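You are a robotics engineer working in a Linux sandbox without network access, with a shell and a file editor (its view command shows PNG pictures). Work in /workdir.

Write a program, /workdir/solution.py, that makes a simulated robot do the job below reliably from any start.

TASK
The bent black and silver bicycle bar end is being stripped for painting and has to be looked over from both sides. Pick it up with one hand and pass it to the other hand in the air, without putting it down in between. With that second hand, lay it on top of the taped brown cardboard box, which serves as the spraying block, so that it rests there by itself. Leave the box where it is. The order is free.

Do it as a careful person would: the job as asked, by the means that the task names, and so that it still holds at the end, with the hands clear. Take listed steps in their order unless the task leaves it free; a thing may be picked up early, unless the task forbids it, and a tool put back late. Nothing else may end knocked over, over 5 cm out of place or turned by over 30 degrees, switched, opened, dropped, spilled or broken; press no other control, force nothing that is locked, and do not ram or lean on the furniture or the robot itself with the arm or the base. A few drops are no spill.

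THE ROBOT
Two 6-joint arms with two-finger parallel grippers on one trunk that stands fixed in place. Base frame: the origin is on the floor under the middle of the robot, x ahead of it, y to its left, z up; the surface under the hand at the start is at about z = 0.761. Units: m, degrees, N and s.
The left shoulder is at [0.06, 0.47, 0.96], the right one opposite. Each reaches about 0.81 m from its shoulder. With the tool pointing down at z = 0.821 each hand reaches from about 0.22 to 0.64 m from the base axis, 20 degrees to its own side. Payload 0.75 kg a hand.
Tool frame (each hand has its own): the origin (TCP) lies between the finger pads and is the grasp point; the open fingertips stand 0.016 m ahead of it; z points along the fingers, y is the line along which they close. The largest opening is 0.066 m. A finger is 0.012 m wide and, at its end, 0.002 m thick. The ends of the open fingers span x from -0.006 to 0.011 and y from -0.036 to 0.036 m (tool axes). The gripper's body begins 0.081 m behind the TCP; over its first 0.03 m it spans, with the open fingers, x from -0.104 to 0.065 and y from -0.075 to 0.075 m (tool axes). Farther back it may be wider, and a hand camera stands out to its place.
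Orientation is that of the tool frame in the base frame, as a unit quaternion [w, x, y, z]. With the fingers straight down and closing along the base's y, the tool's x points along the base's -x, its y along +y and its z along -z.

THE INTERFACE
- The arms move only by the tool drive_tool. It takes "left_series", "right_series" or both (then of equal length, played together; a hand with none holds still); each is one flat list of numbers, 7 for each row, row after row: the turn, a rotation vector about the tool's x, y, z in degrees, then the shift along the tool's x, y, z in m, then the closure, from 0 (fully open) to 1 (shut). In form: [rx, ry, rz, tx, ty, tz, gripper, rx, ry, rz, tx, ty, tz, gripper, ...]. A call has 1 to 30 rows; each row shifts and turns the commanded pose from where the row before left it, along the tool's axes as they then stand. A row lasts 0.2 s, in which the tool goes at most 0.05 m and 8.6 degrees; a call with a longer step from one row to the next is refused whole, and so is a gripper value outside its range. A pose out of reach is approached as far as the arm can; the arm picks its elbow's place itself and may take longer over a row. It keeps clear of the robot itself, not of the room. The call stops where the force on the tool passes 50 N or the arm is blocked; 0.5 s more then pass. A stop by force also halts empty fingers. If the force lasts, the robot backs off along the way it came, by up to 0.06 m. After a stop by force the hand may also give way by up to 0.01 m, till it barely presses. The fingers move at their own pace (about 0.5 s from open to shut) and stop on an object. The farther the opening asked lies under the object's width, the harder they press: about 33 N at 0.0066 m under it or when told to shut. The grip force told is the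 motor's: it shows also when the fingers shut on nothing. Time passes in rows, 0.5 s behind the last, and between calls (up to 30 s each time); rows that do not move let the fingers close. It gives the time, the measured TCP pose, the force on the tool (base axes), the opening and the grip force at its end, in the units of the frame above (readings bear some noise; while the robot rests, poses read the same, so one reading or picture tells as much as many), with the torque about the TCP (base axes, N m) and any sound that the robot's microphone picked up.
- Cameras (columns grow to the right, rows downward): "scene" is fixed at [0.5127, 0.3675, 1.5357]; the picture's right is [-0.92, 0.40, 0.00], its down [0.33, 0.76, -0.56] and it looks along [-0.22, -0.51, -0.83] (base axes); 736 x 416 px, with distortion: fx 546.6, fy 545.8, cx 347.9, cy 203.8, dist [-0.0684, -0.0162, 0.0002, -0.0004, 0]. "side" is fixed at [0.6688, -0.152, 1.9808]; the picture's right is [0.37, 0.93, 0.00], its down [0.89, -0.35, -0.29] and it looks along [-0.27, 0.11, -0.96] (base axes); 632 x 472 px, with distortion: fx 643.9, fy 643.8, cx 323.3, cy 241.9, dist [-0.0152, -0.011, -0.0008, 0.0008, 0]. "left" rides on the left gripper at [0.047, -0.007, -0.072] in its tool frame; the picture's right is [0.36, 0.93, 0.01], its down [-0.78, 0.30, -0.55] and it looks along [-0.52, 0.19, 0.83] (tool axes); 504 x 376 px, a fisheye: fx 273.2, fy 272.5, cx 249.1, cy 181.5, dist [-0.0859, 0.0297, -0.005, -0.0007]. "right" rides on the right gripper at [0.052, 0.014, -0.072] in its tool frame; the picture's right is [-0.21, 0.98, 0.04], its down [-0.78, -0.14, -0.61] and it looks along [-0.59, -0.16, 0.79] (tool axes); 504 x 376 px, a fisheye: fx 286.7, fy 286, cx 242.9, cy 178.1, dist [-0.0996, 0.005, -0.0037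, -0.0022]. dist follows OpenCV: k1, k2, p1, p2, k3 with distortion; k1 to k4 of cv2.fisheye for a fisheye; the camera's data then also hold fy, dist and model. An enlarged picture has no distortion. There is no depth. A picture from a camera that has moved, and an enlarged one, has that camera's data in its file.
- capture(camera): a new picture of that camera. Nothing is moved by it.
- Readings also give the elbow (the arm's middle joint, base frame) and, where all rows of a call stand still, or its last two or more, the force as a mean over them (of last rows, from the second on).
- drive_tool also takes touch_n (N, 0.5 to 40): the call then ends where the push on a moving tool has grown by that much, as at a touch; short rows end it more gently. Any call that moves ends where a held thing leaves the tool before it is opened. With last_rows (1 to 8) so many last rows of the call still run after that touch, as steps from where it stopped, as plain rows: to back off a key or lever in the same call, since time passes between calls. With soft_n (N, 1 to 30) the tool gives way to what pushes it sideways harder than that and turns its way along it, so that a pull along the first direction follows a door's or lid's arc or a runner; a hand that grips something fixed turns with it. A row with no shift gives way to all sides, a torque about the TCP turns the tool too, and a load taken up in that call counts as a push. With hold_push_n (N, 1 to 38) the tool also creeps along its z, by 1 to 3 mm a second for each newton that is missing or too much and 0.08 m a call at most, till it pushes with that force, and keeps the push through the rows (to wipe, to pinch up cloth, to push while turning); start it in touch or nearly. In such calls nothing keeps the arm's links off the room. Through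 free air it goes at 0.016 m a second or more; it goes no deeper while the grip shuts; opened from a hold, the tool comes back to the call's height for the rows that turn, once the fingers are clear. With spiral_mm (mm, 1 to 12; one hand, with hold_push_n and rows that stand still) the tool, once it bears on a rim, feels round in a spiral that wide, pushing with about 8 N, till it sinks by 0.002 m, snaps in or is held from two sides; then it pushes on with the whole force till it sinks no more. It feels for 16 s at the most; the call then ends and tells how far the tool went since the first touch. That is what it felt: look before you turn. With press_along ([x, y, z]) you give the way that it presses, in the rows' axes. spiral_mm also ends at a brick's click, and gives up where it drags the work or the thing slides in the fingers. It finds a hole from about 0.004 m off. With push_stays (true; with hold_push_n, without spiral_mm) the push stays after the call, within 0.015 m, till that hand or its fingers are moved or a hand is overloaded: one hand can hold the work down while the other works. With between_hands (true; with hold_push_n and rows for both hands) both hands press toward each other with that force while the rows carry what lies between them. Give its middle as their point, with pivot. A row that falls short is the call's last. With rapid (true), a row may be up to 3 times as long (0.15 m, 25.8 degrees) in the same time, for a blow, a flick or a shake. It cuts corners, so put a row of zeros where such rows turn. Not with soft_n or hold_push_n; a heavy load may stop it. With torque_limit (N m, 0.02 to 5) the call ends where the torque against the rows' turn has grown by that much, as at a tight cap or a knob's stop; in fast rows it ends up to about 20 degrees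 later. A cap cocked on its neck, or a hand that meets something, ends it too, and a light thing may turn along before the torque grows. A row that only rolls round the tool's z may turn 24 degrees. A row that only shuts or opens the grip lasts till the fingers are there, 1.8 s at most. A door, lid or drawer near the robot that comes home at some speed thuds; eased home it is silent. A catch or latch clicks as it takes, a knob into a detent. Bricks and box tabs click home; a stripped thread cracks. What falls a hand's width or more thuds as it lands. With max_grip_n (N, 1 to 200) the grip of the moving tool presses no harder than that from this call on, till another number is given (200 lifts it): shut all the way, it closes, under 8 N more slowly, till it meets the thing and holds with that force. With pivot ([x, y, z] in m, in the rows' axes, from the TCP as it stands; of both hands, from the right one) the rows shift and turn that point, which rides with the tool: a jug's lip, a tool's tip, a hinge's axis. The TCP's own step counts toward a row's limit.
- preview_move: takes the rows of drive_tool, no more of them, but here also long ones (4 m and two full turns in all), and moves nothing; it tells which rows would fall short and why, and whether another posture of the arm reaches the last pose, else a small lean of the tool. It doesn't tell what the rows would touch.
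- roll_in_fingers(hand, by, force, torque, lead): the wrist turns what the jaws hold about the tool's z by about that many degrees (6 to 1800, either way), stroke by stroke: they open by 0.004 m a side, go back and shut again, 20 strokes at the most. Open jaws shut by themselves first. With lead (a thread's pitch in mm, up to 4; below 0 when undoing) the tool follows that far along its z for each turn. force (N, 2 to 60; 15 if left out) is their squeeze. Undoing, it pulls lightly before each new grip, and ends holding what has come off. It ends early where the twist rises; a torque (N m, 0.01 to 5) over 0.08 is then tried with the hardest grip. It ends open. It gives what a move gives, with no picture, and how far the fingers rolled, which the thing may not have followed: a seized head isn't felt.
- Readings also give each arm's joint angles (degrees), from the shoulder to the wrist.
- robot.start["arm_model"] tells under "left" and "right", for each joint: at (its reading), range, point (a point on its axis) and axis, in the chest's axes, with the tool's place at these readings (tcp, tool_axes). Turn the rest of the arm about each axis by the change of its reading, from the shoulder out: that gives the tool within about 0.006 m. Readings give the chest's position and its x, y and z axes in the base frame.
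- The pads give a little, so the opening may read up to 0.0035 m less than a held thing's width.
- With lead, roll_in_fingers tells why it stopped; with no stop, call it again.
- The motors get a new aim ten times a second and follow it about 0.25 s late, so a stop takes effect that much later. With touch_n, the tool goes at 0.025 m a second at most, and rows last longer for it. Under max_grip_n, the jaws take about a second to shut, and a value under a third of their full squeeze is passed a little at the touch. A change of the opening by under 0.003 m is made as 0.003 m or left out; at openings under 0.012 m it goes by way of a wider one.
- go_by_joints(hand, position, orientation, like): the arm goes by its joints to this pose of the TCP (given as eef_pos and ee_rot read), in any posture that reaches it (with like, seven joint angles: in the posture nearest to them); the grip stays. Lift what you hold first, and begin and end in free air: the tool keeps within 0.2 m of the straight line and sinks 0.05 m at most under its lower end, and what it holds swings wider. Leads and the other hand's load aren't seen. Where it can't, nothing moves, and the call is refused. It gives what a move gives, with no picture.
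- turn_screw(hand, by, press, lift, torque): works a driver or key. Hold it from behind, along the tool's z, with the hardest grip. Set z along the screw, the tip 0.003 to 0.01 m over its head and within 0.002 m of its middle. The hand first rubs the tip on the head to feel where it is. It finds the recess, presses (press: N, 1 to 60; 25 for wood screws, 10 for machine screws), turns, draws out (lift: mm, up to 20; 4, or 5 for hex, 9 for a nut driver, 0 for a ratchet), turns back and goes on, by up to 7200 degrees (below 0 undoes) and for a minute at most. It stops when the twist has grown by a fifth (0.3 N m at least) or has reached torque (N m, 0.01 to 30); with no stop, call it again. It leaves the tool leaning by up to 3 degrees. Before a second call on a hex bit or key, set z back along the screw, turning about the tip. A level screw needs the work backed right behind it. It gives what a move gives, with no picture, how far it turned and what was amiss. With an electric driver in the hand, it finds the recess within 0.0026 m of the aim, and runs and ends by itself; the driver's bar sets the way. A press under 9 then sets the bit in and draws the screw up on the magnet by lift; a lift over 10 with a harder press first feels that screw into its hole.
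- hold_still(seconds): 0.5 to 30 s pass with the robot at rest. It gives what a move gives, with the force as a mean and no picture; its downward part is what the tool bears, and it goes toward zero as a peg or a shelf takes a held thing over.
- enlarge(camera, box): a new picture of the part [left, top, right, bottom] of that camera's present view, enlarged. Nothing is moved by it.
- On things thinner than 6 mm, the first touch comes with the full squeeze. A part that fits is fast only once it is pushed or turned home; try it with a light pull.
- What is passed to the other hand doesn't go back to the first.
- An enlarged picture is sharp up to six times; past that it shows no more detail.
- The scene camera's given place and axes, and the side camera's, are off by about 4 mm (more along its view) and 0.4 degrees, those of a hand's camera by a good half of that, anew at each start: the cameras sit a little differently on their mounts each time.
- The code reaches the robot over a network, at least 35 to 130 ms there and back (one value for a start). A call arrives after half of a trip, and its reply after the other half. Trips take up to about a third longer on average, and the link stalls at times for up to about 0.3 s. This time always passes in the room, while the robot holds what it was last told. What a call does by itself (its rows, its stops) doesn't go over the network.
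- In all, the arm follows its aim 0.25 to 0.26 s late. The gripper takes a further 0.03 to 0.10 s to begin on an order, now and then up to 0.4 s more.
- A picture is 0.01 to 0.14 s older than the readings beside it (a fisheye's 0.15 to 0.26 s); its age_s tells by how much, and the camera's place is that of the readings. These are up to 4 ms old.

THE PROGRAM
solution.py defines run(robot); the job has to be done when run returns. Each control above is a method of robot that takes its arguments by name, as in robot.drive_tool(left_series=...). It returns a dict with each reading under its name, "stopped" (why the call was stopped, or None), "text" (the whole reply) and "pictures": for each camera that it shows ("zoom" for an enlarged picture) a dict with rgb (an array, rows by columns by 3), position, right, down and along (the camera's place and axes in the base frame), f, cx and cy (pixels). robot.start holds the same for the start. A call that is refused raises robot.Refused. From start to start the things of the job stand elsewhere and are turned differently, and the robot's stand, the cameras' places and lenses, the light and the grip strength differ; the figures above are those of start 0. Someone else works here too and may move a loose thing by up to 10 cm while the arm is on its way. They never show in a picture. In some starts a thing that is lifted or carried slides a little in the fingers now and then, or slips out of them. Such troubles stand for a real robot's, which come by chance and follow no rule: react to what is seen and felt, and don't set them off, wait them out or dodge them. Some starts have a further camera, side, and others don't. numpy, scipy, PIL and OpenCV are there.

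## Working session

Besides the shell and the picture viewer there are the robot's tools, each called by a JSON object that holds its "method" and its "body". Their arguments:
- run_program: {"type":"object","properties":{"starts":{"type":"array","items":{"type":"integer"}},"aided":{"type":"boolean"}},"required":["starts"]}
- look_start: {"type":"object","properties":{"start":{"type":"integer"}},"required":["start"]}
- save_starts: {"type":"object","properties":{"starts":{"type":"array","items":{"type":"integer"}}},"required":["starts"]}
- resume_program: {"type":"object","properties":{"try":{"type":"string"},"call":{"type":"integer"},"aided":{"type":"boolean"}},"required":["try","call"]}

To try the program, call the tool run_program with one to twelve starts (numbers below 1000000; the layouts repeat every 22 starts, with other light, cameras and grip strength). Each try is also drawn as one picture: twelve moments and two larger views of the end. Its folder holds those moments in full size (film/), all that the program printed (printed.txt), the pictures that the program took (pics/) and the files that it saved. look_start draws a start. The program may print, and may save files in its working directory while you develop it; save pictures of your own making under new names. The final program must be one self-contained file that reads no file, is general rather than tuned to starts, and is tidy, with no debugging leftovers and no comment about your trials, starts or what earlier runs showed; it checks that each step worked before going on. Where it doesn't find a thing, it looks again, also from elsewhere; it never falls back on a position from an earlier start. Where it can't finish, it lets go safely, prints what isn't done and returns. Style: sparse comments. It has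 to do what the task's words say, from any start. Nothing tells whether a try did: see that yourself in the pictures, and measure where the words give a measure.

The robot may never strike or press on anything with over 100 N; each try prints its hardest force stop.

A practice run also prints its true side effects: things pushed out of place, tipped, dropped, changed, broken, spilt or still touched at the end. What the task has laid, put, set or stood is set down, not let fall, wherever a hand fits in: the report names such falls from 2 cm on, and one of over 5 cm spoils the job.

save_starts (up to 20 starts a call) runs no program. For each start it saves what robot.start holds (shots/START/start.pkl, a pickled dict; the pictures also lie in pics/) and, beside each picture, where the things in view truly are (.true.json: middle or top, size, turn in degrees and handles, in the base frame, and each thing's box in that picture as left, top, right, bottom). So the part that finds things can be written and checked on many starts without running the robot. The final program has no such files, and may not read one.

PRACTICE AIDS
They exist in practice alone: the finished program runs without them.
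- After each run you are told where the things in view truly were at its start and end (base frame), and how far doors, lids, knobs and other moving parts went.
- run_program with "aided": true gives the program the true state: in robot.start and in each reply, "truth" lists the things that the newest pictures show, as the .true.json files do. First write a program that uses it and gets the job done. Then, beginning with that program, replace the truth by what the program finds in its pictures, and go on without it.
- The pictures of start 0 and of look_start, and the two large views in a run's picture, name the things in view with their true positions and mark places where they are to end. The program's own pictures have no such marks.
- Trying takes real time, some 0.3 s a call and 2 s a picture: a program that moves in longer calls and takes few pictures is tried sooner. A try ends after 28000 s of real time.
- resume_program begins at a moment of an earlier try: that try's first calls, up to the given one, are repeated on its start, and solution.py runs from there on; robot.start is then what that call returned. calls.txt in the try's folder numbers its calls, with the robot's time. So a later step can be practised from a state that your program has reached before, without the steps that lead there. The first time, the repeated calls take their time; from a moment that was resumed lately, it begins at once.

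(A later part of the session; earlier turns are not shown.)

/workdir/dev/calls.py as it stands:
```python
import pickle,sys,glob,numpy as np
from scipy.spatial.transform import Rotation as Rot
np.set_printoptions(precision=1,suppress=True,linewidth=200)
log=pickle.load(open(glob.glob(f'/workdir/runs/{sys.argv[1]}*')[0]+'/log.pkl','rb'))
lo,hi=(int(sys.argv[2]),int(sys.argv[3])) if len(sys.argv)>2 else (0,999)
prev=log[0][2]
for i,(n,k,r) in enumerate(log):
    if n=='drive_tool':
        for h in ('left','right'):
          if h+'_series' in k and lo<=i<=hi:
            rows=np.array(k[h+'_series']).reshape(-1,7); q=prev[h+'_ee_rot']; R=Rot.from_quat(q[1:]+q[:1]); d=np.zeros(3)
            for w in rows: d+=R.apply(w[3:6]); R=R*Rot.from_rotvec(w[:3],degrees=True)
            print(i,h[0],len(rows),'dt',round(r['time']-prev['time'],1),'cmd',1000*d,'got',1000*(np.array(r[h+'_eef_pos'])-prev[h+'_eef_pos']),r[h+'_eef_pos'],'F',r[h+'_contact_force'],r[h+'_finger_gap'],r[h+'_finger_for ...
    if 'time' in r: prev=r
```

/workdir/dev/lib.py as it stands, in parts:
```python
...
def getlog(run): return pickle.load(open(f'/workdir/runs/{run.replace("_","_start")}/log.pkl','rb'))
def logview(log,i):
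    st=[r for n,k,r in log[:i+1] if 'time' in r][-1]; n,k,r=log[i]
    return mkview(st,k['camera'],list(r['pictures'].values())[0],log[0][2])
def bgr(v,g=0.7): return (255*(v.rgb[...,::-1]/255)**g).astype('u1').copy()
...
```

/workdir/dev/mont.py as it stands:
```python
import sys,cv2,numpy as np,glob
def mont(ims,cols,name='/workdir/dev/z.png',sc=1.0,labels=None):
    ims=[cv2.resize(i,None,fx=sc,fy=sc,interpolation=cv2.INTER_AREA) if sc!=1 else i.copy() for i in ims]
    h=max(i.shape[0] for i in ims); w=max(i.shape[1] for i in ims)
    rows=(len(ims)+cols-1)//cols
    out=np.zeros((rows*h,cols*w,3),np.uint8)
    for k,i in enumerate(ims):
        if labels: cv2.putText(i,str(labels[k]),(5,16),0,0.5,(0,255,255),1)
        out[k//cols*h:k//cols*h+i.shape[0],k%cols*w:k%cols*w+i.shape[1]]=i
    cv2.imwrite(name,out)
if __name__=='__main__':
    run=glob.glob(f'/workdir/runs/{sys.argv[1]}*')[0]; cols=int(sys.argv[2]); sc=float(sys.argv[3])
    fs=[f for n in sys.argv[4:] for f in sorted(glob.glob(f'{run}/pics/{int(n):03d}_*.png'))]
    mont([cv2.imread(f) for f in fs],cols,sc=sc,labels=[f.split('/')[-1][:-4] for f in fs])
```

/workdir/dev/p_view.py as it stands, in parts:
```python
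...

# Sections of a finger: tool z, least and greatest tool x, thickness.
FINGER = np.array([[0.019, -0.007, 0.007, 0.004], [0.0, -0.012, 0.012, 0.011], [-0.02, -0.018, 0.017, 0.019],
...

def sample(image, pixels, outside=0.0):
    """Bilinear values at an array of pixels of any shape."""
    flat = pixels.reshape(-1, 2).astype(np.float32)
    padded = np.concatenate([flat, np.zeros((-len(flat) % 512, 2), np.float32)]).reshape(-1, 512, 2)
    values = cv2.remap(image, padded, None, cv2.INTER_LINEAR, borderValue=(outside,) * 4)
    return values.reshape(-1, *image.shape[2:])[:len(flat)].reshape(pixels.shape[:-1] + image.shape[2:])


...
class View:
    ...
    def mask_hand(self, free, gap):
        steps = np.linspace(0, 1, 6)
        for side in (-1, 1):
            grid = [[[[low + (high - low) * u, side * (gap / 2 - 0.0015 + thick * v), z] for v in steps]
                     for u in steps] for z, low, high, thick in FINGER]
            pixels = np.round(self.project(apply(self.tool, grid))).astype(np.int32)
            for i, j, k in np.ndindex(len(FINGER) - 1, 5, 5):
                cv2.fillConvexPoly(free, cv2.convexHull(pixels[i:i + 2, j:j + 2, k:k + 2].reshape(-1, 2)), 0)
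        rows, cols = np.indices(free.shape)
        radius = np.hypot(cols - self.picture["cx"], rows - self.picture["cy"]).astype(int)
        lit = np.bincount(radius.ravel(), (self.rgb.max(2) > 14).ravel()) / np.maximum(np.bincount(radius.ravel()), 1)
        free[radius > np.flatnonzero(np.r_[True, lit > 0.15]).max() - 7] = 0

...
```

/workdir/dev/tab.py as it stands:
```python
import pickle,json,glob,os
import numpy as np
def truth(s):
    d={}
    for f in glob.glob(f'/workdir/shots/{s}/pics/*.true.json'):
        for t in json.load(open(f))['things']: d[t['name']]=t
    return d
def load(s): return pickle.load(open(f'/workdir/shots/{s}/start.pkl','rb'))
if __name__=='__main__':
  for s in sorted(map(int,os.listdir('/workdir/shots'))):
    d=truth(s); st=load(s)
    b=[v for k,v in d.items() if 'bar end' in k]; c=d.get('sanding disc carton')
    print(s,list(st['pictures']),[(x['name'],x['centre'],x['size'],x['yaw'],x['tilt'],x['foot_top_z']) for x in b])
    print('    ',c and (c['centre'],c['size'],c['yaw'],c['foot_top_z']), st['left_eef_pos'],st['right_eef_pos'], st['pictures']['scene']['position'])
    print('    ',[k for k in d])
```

{"method": "run_program", "body": {"starts": [0,7], "aided": true}}

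```text
start 0: the program ran to its end; ended at 97 s after 75 calls; force stops 0; side effects: none; picture: runs/009_start0/film.png
truly, at the start (base frame, m): left bar end middle [0.436, 0.071, 0.775], turned -78.0 degrees; sanding disc carton middle [0.45, -0.161, 0.798], turned -146.0 degrees; hand brush middle [0.497, -0.395, 0.8], turned 6.0 degrees; pinch bolt middle [0.39, 0.153, 0.782], turned -78.0 degrees; filter door middle [0.698, -0.275, 0.963], turned to 0.0 degrees (shut 0.0, open 110.0); extractor switch middle [0.694, -0.395, 1.05], turned to -0.0 degrees (shut 0.0, open 50.0); filter cartridge middle [0.758, -0.277, 0.943], turned -84.0 degrees; dust drawer middle [0.738, -0.279, 0.833], slid to 0.0 (shut 0.0, open 0.09); polishing mop middle [0.541, 0.233, 0.784], turned -115.0 degrees; steel plate middle [0.561, -0.573, 0.763], turned -75.0 degrees
truly, at the end (base frame, m): left bar end middle [0.446, -0.173, 0.849], turned -138.0 degrees; sanding disc carton middle [0.436, -0.167, 0.798], turned -149.0 degrees; hand brush middle [0.497, -0.395, 0.8], turned 6.0 degrees; pinch bolt middle [0.494, -0.092, 0.855], turned -138.0 degrees; polishing mop middle [0.541, 0.233, 0.784], turned -115.0 degrees; hex key middle [0.55, 0.366, 0.763], turned -36.0 degrees; bar of polishing compound middle [0.444, 0.518, 0.773], turned -43.0 degrees; filter door middle [0.698, -0.275, 0.963], turned to 0.0 degrees (shut 0.0, open 110.0); extractor switch middle [0.694, -0.395, 1.05], turned to -0.0 degrees (shut 0.0, open 50.0); alloy bar middle [0.456, -0.626, 0.765], turned -47.0 degrees; steel plate middle [0.561, -0.573, 0.763], turned -75.0 degrees; filter cartridge middle [0.758, -0.277, 0.943], turned -84.0 degrees; dust drawer middle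 [0.738, -0.279, 0.833], slid to 0.0 (shut 0.0, open 0.09); sanding block middle [0.504, 0.641, 0.776], turned 53.0 degrees
truly, parts that move: filter door turns from 0 (shut) to 110 (open) degrees: 0 at the start, 0 to 0 on the way, 0 at the end; extractor switch turns from 0 (shut) to 50 (open) degrees: -0 at the start, -0 to -0 on the way, -0 at the end; dust drawer slides from 0 (shut) to 90 (open) mm: 0 at the start, 0 to 0 on the way, 0 at the end; table crank turns from 0 (shut) to 8000 (open) degrees: -0 at the start, -0 to -0 on the way, -0 at the end
Done.

start 7: the program ran to its end; ended at 100 s after 79 calls; force stops 0; side effects: none; picture: runs/009_start7/film.png
truly, at the start (base frame, m): left bar end middle [0.499, 0.032, 0.782], turned 126.0 degrees; sanding disc carton middle [0.492, -0.382, 0.8], turned -165.0 degrees; filter door middle [0.668, -0.475, 0.969], turned to 0.0 degrees (shut 0.0, open 110.0); hand brush middle [0.455, -0.574, 0.806], turned 0.0 degrees; extractor switch middle [0.652, -0.594, 1.056], turned to -0.0 degrees (shut 0.0, open 50.0); pinch bolt middle [0.575, -0.023, 0.788], turned 126.0 degrees; dust drawer middle [0.707, -0.483, 0.839], slid to 0.0 (shut 0.0, open 0.09)
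truly, at the end (base frame, m): left bar end middle [0.489, -0.383, 0.847], turned 27.0 degrees; sanding disc carton middle [0.493, -0.392, 0.8], turned -163.0 degrees; pinch bolt middle [0.422, -0.45, 0.853], turned 27.0 degrees; filter door middle [0.668, -0.475, 0.969], turned to 0.0 degrees (shut 0.0, open 110.0); hand brush middle [0.455, -0.574, 0.806], turned 0.0 degrees; extractor switch middle [0.652, -0.594, 1.056], turned to -0.0 degrees (shut 0.0, open 50.0); dust drawer middle [0.707, -0.483, 0.839], slid to 0.0 (shut 0.0, open 0.09); bar of polishing compound middle [0.593, 0.258, 0.78], turned -30.0 degrees; sanding block middle [0.661, 0.368, 0.782], turned -43.0 degrees; aluminium angle middle [0.769, -0.466, 1.268], turned -94.0 degrees; steel tube middle [0.829, -0.411, 1.215], turned -90.0 degrees; dark red tube middle [0.833, -0.384, 1.214], turned -90.0 degrees; hex key middle [0.667, 0.104, 0.77], turned -109.0 degrees; table crank middle [0.833, -0.248, 0.822], turned to -0.0 degrees (shut 0.0, open 8000.0); thin alloy rod middle [0.838, -0.367, 1.213], turned -90.0 degrees
truly, parts that move: filter door turns from 0 (shut) to 110 (open) degrees: 0 at the start, 0 to 0 on the way, 0 at the end; extractor switch turns from 0 (shut) to 50 (open) degrees: -0 at the start, -0 to -0 on the way, -0 at the end; dust drawer slides from 0 (shut) to 90 (open) mm: 0 at the start, 0 to 0 on the way, 0 at the end; table vice screw turns from -634 (shut) to 2336 (open) degrees: 0 at the start, 0 to 0 on the way, 0 at the end; table crank turns from 0 (shut) to 8000 (open) degrees: -0 at the start, -0 to -0 on the way, -0 at the end
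Done.
```

```bash
cd /workdir; cat runs/009_start0/out.txt runs/009_start7/out.txt; python3 dev/calls.py 009_start0 52 75;  python3 dev/calls.py 009_start7 58 79
```

```text
0 search Box 0.761 () ('[ 0.45  -0.159  0.833] yaw 34 tilt 0', {'scene': 0.8, 'side': 0.92, 'right': 0.68}) T [0.45, -0.161, 0.798] -146.0 0
0 search Bar 0.761 (0.7,) ('[0.435 0.071 0.769] yaw -78 tilt 4', {'scene': 0.7, 'side': 0.55, 'left': 0.66, 'right': 0.46}) T [0.436, 0.071, 0.775] -78.0 4
0 == pick front 0.690 bench 0.761 t 0
4  fit Bar left ok 0.56 lk 1.0 sh 0.77 err 0 0 2 | 0.3 1.0 0.2   [0.442 0.073 0.771] yaw -75 tilt 4 T [0.436, 0.071, 0.775] -78.0 4
5   settle left [ 6. -4.  5.] [-1. -1.  0.]
7  fit Bar left ok 0.63 lk 1.0 sh 0.66 err -1 0 1 | 0.4 -0.2 -0.3   [0.44  0.074 0.771] yaw -75 tilt 4 T [0.436, 0.071, 0.775] -78.0 4
8   settle left [ 1. -1.  2.] [0. 0. 0.]
17 touch True off [ 0. -1.  5.] left [0.401 0.099 0.777] F [8.5, -9.6, 2.3] gap 0.0659 t 29.8
18 took ('ring', 5, 0) left [0.392 0.097 0.776] F [5.7, -12.4, 4.9] gap 0.0189 t 31.4
21  fit Bar left ok 0.87 lk 1.0 sh 0.24 err 0 -0 -0 | -2.4 -1.0 -0.4   [0.434 0.076 0.88 ] yaw -76 tilt 6 T [0.432, 0.074, 0.881] -79.0 3
21 == hand_over front 0.690 bench 0.761 t 35
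24  fit Bar left ok 0.87 lk 1.0 sh 0.24 err 1 1 -0 | -0.7 0.1 0.1   [0.428 0.027 0.894] yaw -128 tilt 1 T [0.424, 0.028, 0.895] -131.0 1
25  fit Bar scene FAIL 0.28 lk 0.0 sh 1.00 err    [0.43  0.028 0.894] yaw -127 tilt 1 T [0.424, 0.028, 0.895] -131.0 1
26  fit Bar side ok 0.64 lk 1.0 sh 1.00 err 1 0 1 | 0.0 -0.1 -0.0   [0.431 0.027 0.898] yaw -130 tilt 2 T [0.424, 0.028, 0.895] -131.0 1
29  fit Bar right ok 0.76 lk 1.0 sh 0.73 err -1 0 -1 | 1.1 1.0 -0.4   [0.429 0.028 0.896] yaw -130 tilt 2 T [0.425, 0.028, 0.896] -131.0 1
31   settle right [ 0. -0. -1.] [ 0. -0. -0.]
33  fit Bar right ok 0.87 lk 1.0 sh 0.45 err -3 0 -1 | 1.3 1.4 -0.6   [0.427 0.028 0.895] yaw -130 tilt 1 T [0.425, 0.028, 0.896] -131.0 1
35   settle right [ 0.  1. -1.] [-0.  0. -0.]
37  fit Bar right ok 0.92 lk 1.0 sh 0.47 err -4 1 -1 | 1.9 1.2 -0.6   [0.426 0.029 0.896] yaw -130 tilt 1 T [0.425, 0.028, 0.896] -131.0 1
38 took ('leg', 35, -12) right [ 0.387 -0.028  0.896] F [-8.4, -8.2, 1.7] gap 0.0211 t 57.9
42 == lay front 0.690 bench 0.761 t 66
44  fit Bar right ok 0.90 lk 1.0 sh 0.25 err -0 -0 -0 | 2.3 0.4 0.5   [0.425 0.029 0.894] yaw -131 tilt 1 T [0.426, 0.029, 0.895] -130.0 1
46  fit Box scene ok 0.65 lk 1.0 sh 1.00 err -0 -0 -1 | 0.1 -0.0 -0.0   [ 0.449 -0.159  0.833] yaw 34 tilt 0 T [0.45, -0.161, 0.798] -146.0 0
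46  fit Box side ok 0.84 lk 1.0 sh 1.00 err 2 0 1 | 0.0 -0.2 -0.1   [ 0.452 -0.16   0.832] yaw 34 tilt 0 T [0.45, -0.161, 0.798] -146.0 0
49  fit Bar right ok 0.94 lk 1.0 sh 0.25 err 0 -0 -0 | -0.4 -0.0 0.1   [ 0.456 -0.165  0.907] yaw -136 tilt 3 T [0.458, -0.162, 0.908] -137.0 3
49  fit Box right ok 0.72 lk 1.0 sh 0.57 err -4 1 -0 | -0.1 -0.8 -0.5   [ 0.453 -0.164  0.833] yaw 36 tilt 0 T [0.45, -0.161, 0.798] -146.0 0
51   settle right [-0. -1. -1.] [ 0.  0. -0.]
53  fit Bar right ok 0.91 lk 1.0 sh 0.25 err 0 -0 -0 | -0.1 -0.0 0.0   [ 0.456 -0.171  0.875] yaw -135 tilt 5 T [0.459, -0.168, 0.878] -135.0 5
53  fit Box right ok 0.87 lk 1.0 sh 0.48 err -5 1 -1 | -0.8 -1.8 -0.6   [ 0.451 -0.164  0.832] yaw 35 tilt 0 T [0.45, -0.161, 0.798] -146.0 0
54   settle right [ 2. -0.  2.] [-0. -0. -0.]
63 touch True off [ 1. -1.  7.] right [ 0.412 -0.223  0.849] F [-0.2, 1.3, -0.6] gap 0.0211 t 86.5
75 search Box 0.761 () ('[ 0.438 -0.169  0.832] yaw 31 tilt 0', {'scene': 0.79, 'side': 0.85, 'right': 0.75}) T [0.436, -0.167, 0.798] -149.0 0
75 search Bar 0.832 (2.0,) ('[ 0.449 -0.174  0.836] yaw -138 tilt 5', {'right': 0.52, 'scene': 0.64, 'side': 0.66}) T [0.446, -0.173, 0.849] -138.0 4
Done.
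0 search Box 0.761 () ('[ 0.495 -0.383  0.829] yaw 15 tilt 0', {'scene': 0.85, 'side': 0.74, 'right': 0.63}) T [0.492, -0.382, 0.8] -165.0 0
0 search Bar 0.763 (0.7,) ('[0.505 0.037 0.775] yaw 127 tilt 4', {'scene': 0.7, 'side': 0.7, 'left': 0.72, 'right': 0.5}) T [0.499, 0.032, 0.782] 126.0 4
0 == pick front 0.655 bench 0.763 t 0
3  fit Bar left ok 0.63 lk 1.0 sh 1.00 err -0 -0 1 | -2.3 2.4 -0.2   [0.493 0.032 0.776] yaw 127 tilt 4 T [0.499, 0.032, 0.782] 126.0 4
5   settle left [ 0.  1. -3.] [ 0.  0. -0.]
7  fit Bar left ok 0.60 lk 1.0 sh 0.80 err 1 -1 1 | -0.9 4.8 -0.3   [0.495 0.031 0.777] yaw 127 tilt 4 T [0.499, 0.032, 0.782] 126.0 4
10   settle left [ 0. -1. -3.] [ 0.  0. -0.]
17 touch True off [ 0. -0. 13.] left [0.448 0.079 0.788] F [-4.6, 2.7, 1.2] gap 0.0655 t 32.4
18 took ('leg', 0, 0) left [0.448 0.081 0.787] F [8.2, -7.8, 4.5] gap 0.0209 t 34.0
21  fit Bar left ok 0.90 lk 1.0 sh 0.40 err -3 -1 -8 | -1.6 -1.3 -0.2   [0.493 0.032 0.881] yaw 127 tilt 7 T [0.498, 0.032, 0.877] 126.0 3
21 == hand_over front 0.655 bench 0.763 t 38
24  fit Bar left ok 0.91 lk 1.0 sh 0.40 err -0 -0 -2 | -0.0 -1.7 0.0   [ 0.402 -0.003  0.872] yaw 115 tilt 6 T [0.411, -0.003, 0.874] 115.0 2
25  fit Bar scene ok 0.78 lk 1.0 sh 1.00 err 3 1 0 | 0.0 -0.2 0.1   [ 0.41  -0.     0.876] yaw 115 tilt 5 T [0.411, -0.003, 0.874] 115.0 2
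26  fit Bar side FAIL 0.70 lk 0.0 sh 1.00 err    [ 0.41  -0.     0.876] yaw 115 tilt 5 T [0.411, -0.003, 0.874] 115.0 2
29  fit Bar right ok 0.74 lk 1.0 sh 0.80 err -2 -0 -5 | -2.6 -2.0 -0.4   [ 0.406 -0.001  0.866] yaw 115 tilt 5 T [0.41, -0.003, 0.873] 115.0 2
30   settle right [ 0. -3.  2.] [ 0.  0. -0.]
32  fit Bar right ok 0.77 lk 1.0 sh 0.94 err -2 -1 -3 | -2.3 -2.8 -0.0   [ 0.406 -0.001  0.868] yaw 115 tilt 5 T [0.41, -0.003, 0.873] 115.0 2
36   settle right [-0.  1. -3.] [-0.  0. -0.]
38  fit Bar right ok 0.79 lk 1.0 sh 0.80 err -1 -1 -3 | -1.7 -3.5 0.2   [ 0.407 -0.001  0.868] yaw 115 tilt 5 T [0.41, -0.003, 0.873] 115.0 2
40   settle right [-0.  0.  2.] [ 0. -0.  0.]
42  fit Bar right ok 0.81 lk 1.0 sh 0.84 err -1 -1 -4 | -1.4 -3.4 0.0   [ 0.407 -0.001  0.867] yaw 115 tilt 5 T [0.41, -0.003, 0.873] 115.0 2
43 took ('ring', 35, 9) right [ 0.447 -0.022  0.862] F [30.4, 22.5, 0.0] gap 0.0203 t 62.2
47 == lay front 0.655 bench 0.763 t 70
49  fit Bar right ok 0.83 lk 1.0 sh 0.44 err -2 1 -1 | -1.9 0.9 -0.0   [ 0.405 -0.003  0.862] yaw 115 tilt 1 T [0.409, -0.004, 0.873] 114.0 3
51  fit Box scene ok 0.81 lk 1.0 sh 1.00 err 0 -0 -1 | 0.0 -0.1 0.0   [ 0.497 -0.382  0.829] yaw 15 tilt 1 T [0.492, -0.382, 0.8] -165.0 0
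51  fit Box side ok 0.81 lk 1.0 sh 1.00 err 0 0 0 | 0.0 -0.1 -0.2   [ 0.496 -0.382  0.829] yaw 15 tilt 1 T [0.492, -0.382, 0.8] -165.0 0
54  fit Bar right ok 0.77 lk 1.0 sh 0.45 err -1 -0 -1 | 0.0 -1.2 -0.0   [ 0.489 -0.373  0.902] yaw 26 tilt 1 T [0.493, -0.38, 0.909] 24.0 2
54  fit Box right ok 0.78 lk 0.9 sh 0.53 err -1 -1 -4 | -0.0 0.4 0.1   [ 0.489 -0.376  0.829] yaw 16 tilt 0 T [0.492, -0.382, 0.8] -165.0 0
56   settle right [-1.  1. -2.] [-0.  0. -0.]
58  fit Bar right ok 0.79 lk 1.0 sh 0.44 err -1 -0 -1 | -0.7 -1.7 -0.2   [ 0.482 -0.368  0.865] yaw 26 tilt 4 T [0.488, -0.375, 0.872] 24.0 3
58  fit Box right ok 0.72 lk 0.6 sh 0.45 err -0 -1 -4 | 1.0 0.8 0.2   [ 0.491 -0.376  0.829] yaw 16 tilt 0 T [0.492, -0.382, 0.8] -165.0 0
59   settle right [-2.  1. -2.] [-0.  0.  0.]
68 touch True off [1. 0. 7.] right [ 0.47  -0.412  0.848] F [5.5, 0.7, -4.1] gap 0.0203 t 90.8
79 search Box 0.761 () ('[ 0.492 -0.392  0.83 ] yaw 17 tilt 0', {'scene': 0.74, 'side': 0.74, 'right': 0.76}) T [0.493, -0.392, 0.8] -163.0 0
79 search Bar 0.830 (2.0,) ('[ 0.488 -0.381  0.845] yaw 27 tilt 2', {'right': 0.6, 'scene': 0.71, 'side': 0.55}) T [0.489, -0.383, 0.847] 27.0 4
Done.
54 r 2 dt 2.2 cmd [-2.9  2.  -8.5] got [-0.9  1.6 -6.1] [0.413, -0.223, 0.8658] F [4.3, 0.2, 5.6] 0.0211 32.5  
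55 r 1 dt 0.9 cmd [ 0.  0. -3.] got [-0.3 -0.1 -3.1] [0.4127, -0.2231, 0.8627] F [4.5, -0.3, 5.9] 0.0211 32.9  
56 r 1 dt 0.8 cmd [ 0.  0. -3.] got [-0.2  0.2 -3.2] [0.4125, -0.2229, 0.8595] F [3.7, -0.1, 5.6] 0.0211 33.3  
57 r 1 dt 0.8 cmd [ 0.  0. -3.] got [ 0.3  0.1 -3. ] [0.4128, -0.2228, 0.8565] F [5.0, 0.0, 5.4] 0.0211 33.2  
58 r 1 dt 0.7 cmd [ 0.  0. -3.] got [ 0.1  0.1 -2.8] [0.4129, -0.2227, 0.8537] F [4.2, 1.5, 5.4] 0.0211 32.9  
59 r 1 dt 0.8 cmd [ 0.  0. -3.] got [-0.7 -0.1 -3.4] [0.4122, -0.2228, 0.8503] F [4.5, 1.7, 5.8] 0.0211 32.6  
60 r 1 dt 1.0 cmd [ 0.  0. -3.] got [ 0.7  0.5 -0.6] [0.4129, -0.2223, 0.8497] F [3.7, -1.0, 11.6] 0.0211 32.8  
61 r 1 dt 0.8 cmd [ 0.  0. -3.] got [ 0.8  0.7 -1. ] [0.4137, -0.2216, 0.8487] F [1.1, -0.1, 11.5] 0.0211 32.7  
62 r 1 dt 0.8 cmd [ 0.  0. -3.] got [ 0.3  0.4 -0.3] [0.414, -0.2212, 0.8484] F [-0.8, -3.2, 12.3] 0.0211 33.4  
63 r 1 dt 0.9 cmd [-0.2 -0.2 12. ] got [-2.5 -2.   0.2] [0.4115, -0.2232, 0.8486] F [-0.2, 1.3, -0.6] 0.0211 33.4  
64 r 1 dt 0.7 cmd [ 0. -0.  4.] got [-0.8 -1.3  0.6] [0.4107, -0.2245, 0.8492] F [2.3, 1.2, -3.4] 0.0211 33.4  
65 r 1 dt 0.8 cmd [ 0. -0.  4.] got [-1.7 -0.8  0.2] [0.409, -0.2253, 0.8494] F [-0.5, 1.8, -6.5] 0.0211 33.0  
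66 r 1 dt 0.8 cmd [0. 0. 4.] got [-1.9 -0.9  0.7] [0.4071, -0.2262, 0.8501] F [0.5, 0.2, -8.6] 0.0211 32.9  
67 r 3 dt 1.4 cmd [0. 0. 0.] got [1.  0.9 3.5] [0.4081, -0.2253, 0.8536] F [3.7, 2.5, -4.0] 0.0529 0.2  
68 r 12 dt 3.0 cmd [ -1.6 -10.7 136.4] got [ -3.6  -9.6 129.9] [0.4045, -0.2349, 0.9835] F [-2.1, 0.3, -9.7] 0.0529 0.0  
69 r 5 dt 1.6 cmd [-76.  -64.9   8.2] got [-69.3 -63.7  15.7] [0.3352, -0.2986, 0.9992] F [12.2, 4.7, 0.9] 0.0529 0.2  
59 r 1 dt 1.7 cmd [ 4.7 -1.1 -4.9] got [ 2.7 -0.6 -6.7] [0.4664, -0.4117, 0.8615] F [-13.5, 2.4, 1.2] 0.0203 32.7  
60 r 1 dt 0.8 cmd [ 0.  0. -3.] got [ 0.   0.4 -2.1] [0.4664, -0.4113, 0.8594] F [-11.6, 1.2, 3.2] 0.0203 33.1  
61 r 1 dt 0.7 cmd [-0.  0. -3.] got [ 0.3  0.4 -2.5] [0.4667, -0.4109, 0.8569] F [-11.3, -0.6, 3.0] 0.0203 33.4  
62 r 1 dt 0.8 cmd [-0.  0. -3.] got [ 1.1 -0.4 -2.4] [0.4678, -0.4113, 0.8545] F [-8.2, -0.1, 4.2] 0.0203 32.8  
63 r 1 dt 0.7 cmd [ 0.  0. -3.] got [ 0.7  0.  -2.3] [0.4685, -0.4113, 0.8522] F [-6.0, 0.0, 4.3] 0.0203 32.8  
64 r 1 dt 0.8 cmd [ 0.  0. -3.] got [ 0.6  0.1 -3.2] [0.4691, -0.4112, 0.849] F [-5.8, 0.2, 4.1] 0.0203 32.9  
65 r 1 dt 0.7 cmd [ 0.  0. -3.] got [ 1.2  0.1 -1.1] [0.4703, -0.4111, 0.8479] F [-2.3, 0.8, 6.9] 0.0203 32.9  
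66 r 1 dt 0.8 cmd [ 0.  0. -3.] got [ 1.8  0.1 -0.6] [0.4721, -0.411, 0.8473] F [-1.3, -0.2, 9.4] 0.0203 32.8  
67 r 1 dt 0.7 cmd [ 0.  0. -3.] got [ 1.5 -0.2 -0.1] [0.4736, -0.4112, 0.8472] F [1.3, -1.1, 12.6] 0.0203 33.1  
68 r 1 dt 0.8 cmd [-0.3 -0.1 12. ] got [-3.8 -0.6  0.8] [0.4698, -0.4118, 0.848] F [5.5, 0.7, -4.1] 0.0203 33.0  
69 r 1 dt 0.7 cmd [-0. -0.  4.] got [-1.6 -0.6  0. ] [0.4682, -0.4124, 0.848] F [7.3, -0.2, -5.4] 0.0203 33.2  
70 r 1 dt 0.8 cmd [ 0. -0.  4.] got [-2.   0.4  0.4] [0.4662, -0.412, 0.8484] F [2.9, 1.0, -8.5] 0.0203 32.6  
71 r 1 dt 0.7 cmd [ 0.1 -0.   4. ] got [-2.3  0.3  1.1] [0.4639, -0.4117, 0.8495] F [0.5, 0.7, -10.9] 0.0203 33.1  
72 r 3 dt 1.4 cmd [0. 0. 0.] got [0.1 0.6 2.8] [0.464, -0.4111, 0.8523] F [-1.7, -0.3, -7.0] 0.0531 0.0  
73 r 12 dt 2.9 cmd [ -4.3  -8.2 137. ] got [ -5.2  -8.  133. ] [0.4588, -0.4191, 0.9853] F [-1.8, 1.7, -11.1] 0.0531 0.0  
```

View /workdir/runs/009_start0/film.png

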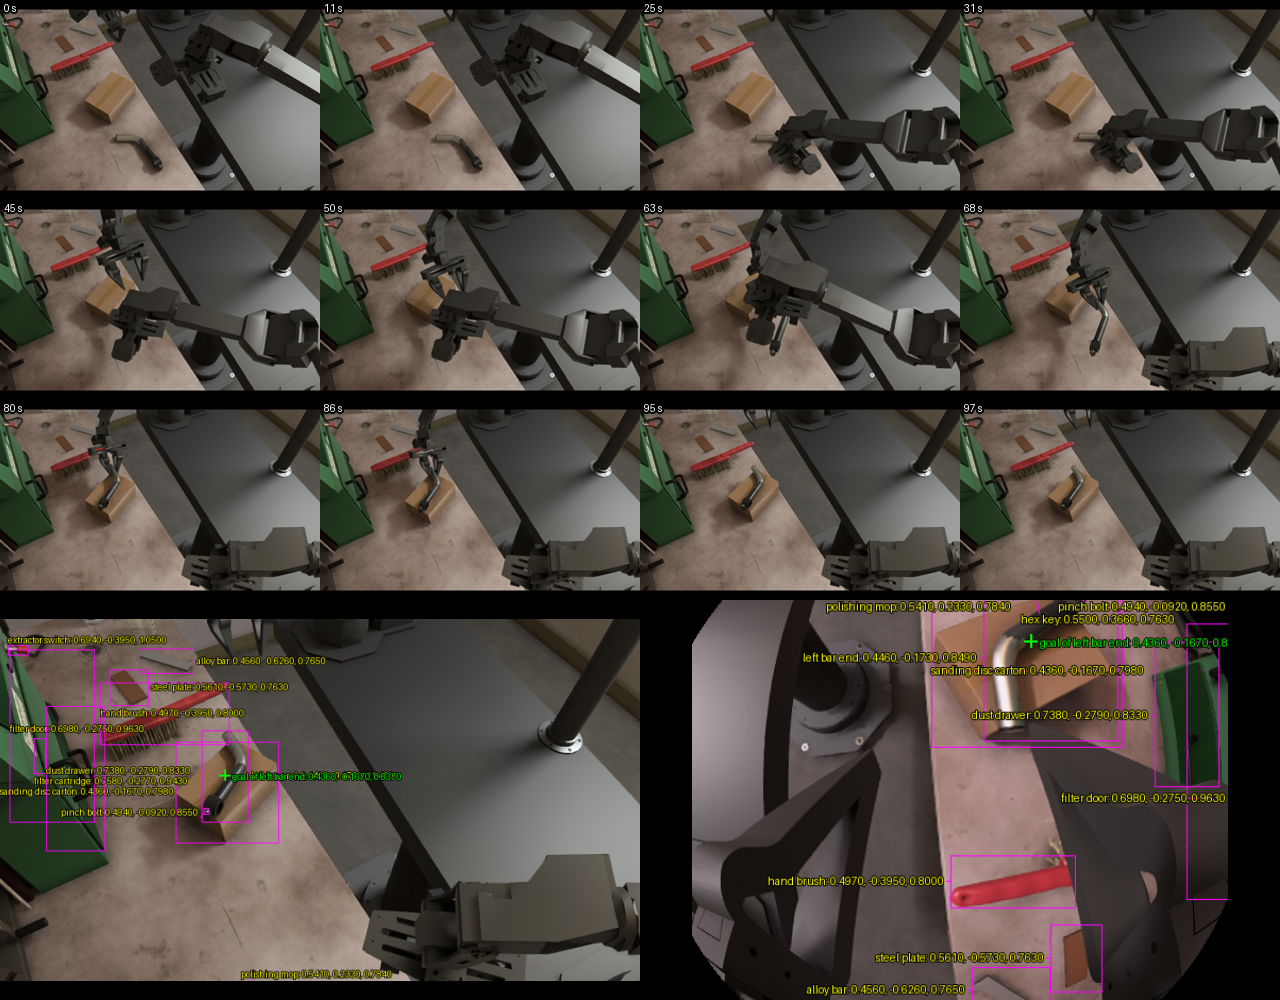

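View /workdir/runs/009_start0/fits.png

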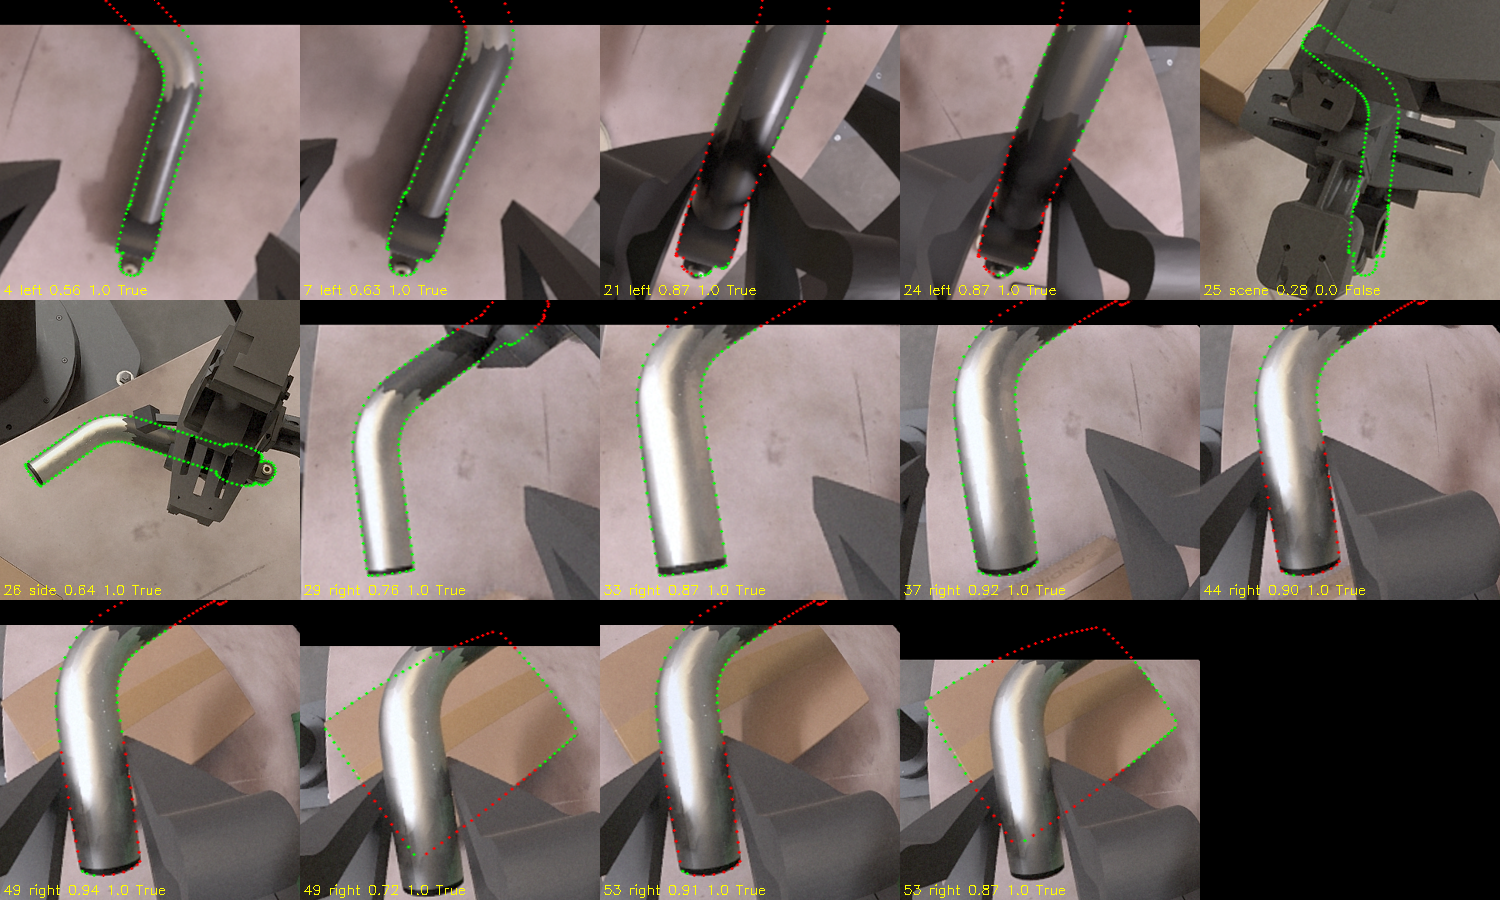

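```bash
cd /workdir; python3 dev/calls.py 009_start7 1 47; python3 dev/calls.py 009_start0 27 42
```

```text
1 l 26 dt 16.1 cmd [ 200.8   43.4 -191.4] got [ 198.7   42.3 -187.1] [0.4862, 0.0857, 0.8961] F [-21.9, 17.5, -3.7] 0.0661 0.2  
4 l 12 dt 3.5 cmd [-39.7  -4.3 -72.9] got [-42.2   1.8 -95. ] [0.4442, 0.0873, 0.8015] F [19.0, -16.9, -6.3] 0.0661 0.0  
5 l 4 dt 1.3 cmd [ 2.7 -6.1 22.1] got [ 2.6 -5.  19.6] [0.4468, 0.0823, 0.8211] F [0.3, 0.4, -8.7] 0.0661 0.1  
8 l 4 dt 2.0 cmd [  0.6  -2.4 -24.7] got [ 3.9 -7.5  0.5] [0.4507, 0.0748, 0.8217] F [-16.7, 14.7, 0.7] 0.0661 0.0  
9 l 4 dt 1.3 cmd [ -2.4   4.3 -25.1] got [ -1.8   1.4 -25.3] [0.4489, 0.0762, 0.7964] F [-17.2, 15.7, 2.1] 0.0661 0.1  
10 l 1 dt 0.8 cmd [-0.6  3.2  0.2] got [-0.5  2.1 -3.2] [0.4484, 0.0783, 0.7932] F [6.6, -7.0, 2.0] 0.0661 0.1  
11 l 1 dt 0.7 cmd [-0. -0. -3.] got [-0.3  0.9 -1.9] [0.4481, 0.0792, 0.7913] F [0.1, -2.0, 2.9] 0.0661 0.0  
12 l 1 dt 0.8 cmd [-0. -0. -3.] got [-0.2  0.1 -1.6] [0.4479, 0.0793, 0.7897] F [5.1, -5.3, 3.0] 0.0661 0.1  
13 l 1 dt 0.7 cmd [-0. -0. -3.] got [ 0.7 -0.6  0. ] [0.4486, 0.0787, 0.7897] F [-0.8, 0.4, 4.5] 0.0661 0.1  
14 l 1 dt 0.8 cmd [ 0. -0. -3.] got [ 0.   0.  -1.9] [0.4486, 0.0787, 0.7878] F [4.5, -3.3, 5.5] 0.0661 0.2  
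15 l 1 dt 0.7 cmd [ 0. -0. -3.] got [ 0.   0.  -0.1] [0.4486, 0.0787, 0.7877] F [-8.9, 7.0, 7.6] 0.0661 0.0  
16 l 1 dt 0.8 cmd [ 0. -0. -3.] got [ 0.3 -0.1 -0.1] [0.4489, 0.0786, 0.7876] F [-19.7, 17.4, 12.1] 0.0661 0.1  
17 l 1 dt 0.7 cmd [-0.1  0.1 12. ] got [-0.4  0.5  0.2] [0.4485, 0.0791, 0.7878] F [-4.6, 2.7, 1.2] 0.0655 0.1  
18 l 3 dt 1.6 cmd [0. 0. 0.] got [-0.3  2.1 -0.9] [0.4482, 0.0812, 0.7869] F [8.2, -7.8, 4.5] 0.0209 33.1  
19 l 10 dt 2.6 cmd [  0.3  -2.3 117.6] got [-1.8  0.1 95.1] [0.4464, 0.0813, 0.882] F [0.5, 0.0, -7.6] 0.0209 33.3  
22 l 4 dt 1.9 cmd [-79.  -25.5   1. ] got [-76.2 -26.5   1.1] [0.3702, 0.0545, 0.8844] F [16.8, -19.6, -3.5] 0.0209 32.7  
27 r 12 dt 4.6 cmd [ 56.3 268.9 -99.2] got [ 55.4 267.1 -99.4] [0.4378, -0.054, 0.9643] F [-25.5, -19.1, -4.1] 0.0661 0.0  
30 r 12 dt 3.5 cmd [ 21.9  12.4 -74.3] got [ 21.7  10.3 -72.7] [0.4606, -0.0413, 0.892] F [-27.4, -20.4, -2.0] 0.0661 0.1  
33 r 6 dt 2.4 cmd [-15.2  20.  -30.9] got [-10.8  21.2 -28.1] [0.4498, -0.0201, 0.8638] F [9.0, 5.2, 4.7] 0.0661 0.0  
34 r 1 dt 0.7 cmd [-4.3 -1.  -2.8] got [ -7.1  -2.2 -17.7] [0.4427, -0.0223, 0.8461] F [22.0, 16.7, -0.4] 0.0661 0.0  
35 r 3 dt 1.2 cmd [ 3.   1.4 14.9] got [0.  0.  3.1] [0.4427, -0.0223, 0.8492] F [23.2, 17.6, -3.6] 0.0661 0.0  
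36 r 2 dt 0.9 cmd [ 3.1  1.5 11.7] got [2.6 2.1 8.4] [0.4453, -0.0202, 0.8576] F [-0.7, -1.6, -8.3] 0.0661 0.0  
39 r 1 dt 1.4 cmd [ 1.8 -1.8  3.3] got [2.5 0.1 9. ] [0.4478, -0.0201, 0.8666] F [30.5, 23.1, -1.9] 0.0661 0.1  
40 r 1 dt 0.8 cmd [-0.9 -2.2 -5.6] got [-1.1 -1.7 -3.9] [0.4467, -0.0218, 0.8627] F [28.2, 22.0, -3.0] 0.0661 0.0  
43 r 3 dt 2.0 cmd [0. 0. 0.] got [ 0.  -0.4 -0.3] [0.4466, -0.0223, 0.8622] F [30.4, 22.5, 0.0] 0.0203 33.1  
44 l 3 dt 1.3 cmd [0. 0. 0.] got [0.1 0.1 1. ] [0.3686, 0.0543, 0.8859] F [16.5, -20.6, -1.2] 0.0531 0.1  
45 l 3 dt 1.2 cmd [0. 0. 0.] got [0. 0. 0.] [0.3686, 0.0543, 0.8859] F [16.6, -21.4, -1.3] 0.0531 0.1  
46 l 12 dt 2.9 cmd [ -5.7  10.4 137.8] got [ -7.5  11.7 148.3] [0.3611, 0.066, 1.0342] F [-9.0, 11.8, -7.9] 0.0531 0.0  
47 l 10 dt 2.6 cmd [-30.2 233.2 -35.7] got [-28.7 232.3 -35.9] [0.3324, 0.2983, 0.9983] F [12.7, -8.7, 2.9] 0.0531 0.1  
27 r 13 dt 5.3 cmd [ 92.  293.5 -18.5] got [ 90.9 286.5 -14.7] [0.3924, -0.0502, 0.9957] F [-13.0, -13.3, -3.7] 0.0659 0.0  
30 r 10 dt 3.2 cmd [ -1.8  -3.  -66.7] got [ -1.4   2.6 -60.6] [0.391, -0.0476, 0.9352] F [3.2, 3.3, 6.6] 0.0659 0.0  
31 r 2 dt 1.2 cmd [-0.6 -4.8 -6.1] got [-0.5 -4.9 -7.1] [0.3905, -0.0525, 0.9281] F [0.7, 1.7, 5.8] 0.0659 0.1  
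34 r 6 dt 2.4 cmd [ -4.1  24.2 -31.7] got [ -6.9  19.  -36.9] [0.3845, -0.034, 0.891] F [-12.2, -12.8, 1.8] 0.0659 0.1  
35 r 2 dt 1.1 cmd [2.4 5.1 5.1] got [2.8 5.8 4.7] [0.3873, -0.0282, 0.8957] F [-9.8, -13.0, 1.2] 0.0659 0.1  
38 r 3 dt 2.3 cmd [0. 0. 0.] got [-0.4  0.4 -0.2] [0.3869, -0.0277, 0.8955] F [-8.4, -8.2, 1.7] 0.0211 32.8  
39 l 3 dt 1.4 cmd [0. 0. 0.] got [-0.8 -1.6  1.3] [0.4272, 0.0717, 0.8963] F [-1.9, 1.7, 2.6] 0.0529 0.1  
40 l 3 dt 1.2 cmd [0. 0. 0.] got [0. 0. 0.] [0.4272, 0.0717, 0.8963] F [-1.6, 2.1, 3.1] 0.0529 0.0  
41 l 11 dt 2.7 cmd [ -9.   11.6 125.1] got [ -8.4   9.3 107.1] [0.4188, 0.081, 1.0034] F [-8.0, 5.6, -9.1] 0.0529 0.0  
42 l 10 dt 2.6 cmd [-88.4 217.1 -11.6] got [-84.7 215.9  -6.3] [0.3341, 0.2969, 0.9971] F [13.0, -8.1, 3.8] 0.0529 0.1  
```

View /workdir/runs/009_start7/fits.png

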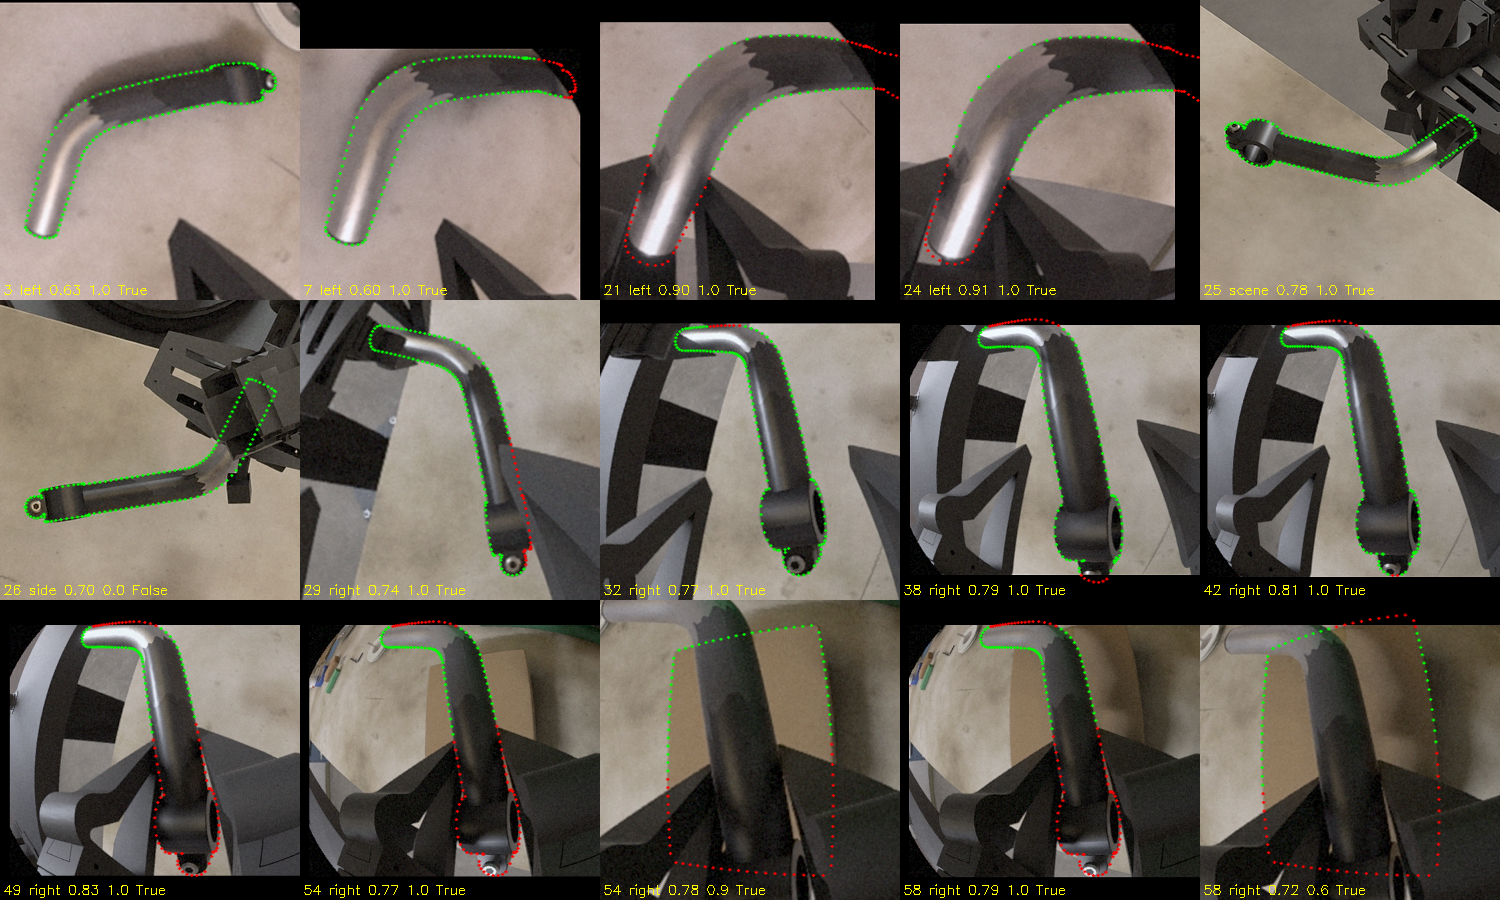

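```bash
cd /workdir; python3 - <<'E'
s=open('dev/p_view.py').read()
a=s.index('# Sections of a finger'); b=s.index('def sample')
s=s[:a]+'''# Sections of a finger: tool z, least and greatest tool x, least and greatest distance from the pad's plane.
FINGER = np.array([[0.019, -0.007, 0.007, -0.001, 0.003], [0.0, -0.012, 0.012, 0.0, 0.01],
                   [-0.02, -0.018, 0.017, 0.002, 0.018], [-0.038, -0.022, 0.030, 0.004, 0.029],
                   [-0.05, -0.024, 0.033, 0.006, 0.033], [-0.075, -0.026, 0.033, 0.009, 0.05]])


'''+s[b:]
s=s.replace("side * (gap / 2 - 0.0015 + thick * v), z]","side * (gap / 2 + inner + (outer - inner) * v), z]").replace("for z, low, high, thick in FINGER","for z, low, high, inner, outer in FINGER")
open('dev/p_view.py','w').write(s)
E
cat > dev/t_mask.py <<'E'
from lib import *
ims=[]
for run,ids in (('009_0',(21,37,44)),('009_7',(21,42,49)),('008_1',None),('008_2',None),('008_16',None)):
    log=getlog(run)
    if ids is None:
        ids=[[i for i,(n,k,r) in enumerate(log) if n=='capture' and k['camera']==h and [r for n,k,r in log[:i] if 'time' in r][-1][h+'_finger_gap']<.03][0] for h in ('left','right') if any(r.get(h+'_finger_gap',1)<.03 and r.get(h+'_finger_gap')>.015 for n,k,r in log)]
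    for i in ids:
        v=logview(log,i); im=bgr(v,0.55); cv2.drawContours(im,cv2.findContours(v.free.astype('u1'),cv2.RETR_LIST,1)[0],-1,(0,255,0),1); ims.append(im)
mont(ims,4,sc=0.75)
E
python3 dev/t_mask.py
```

```text
(no output)
```

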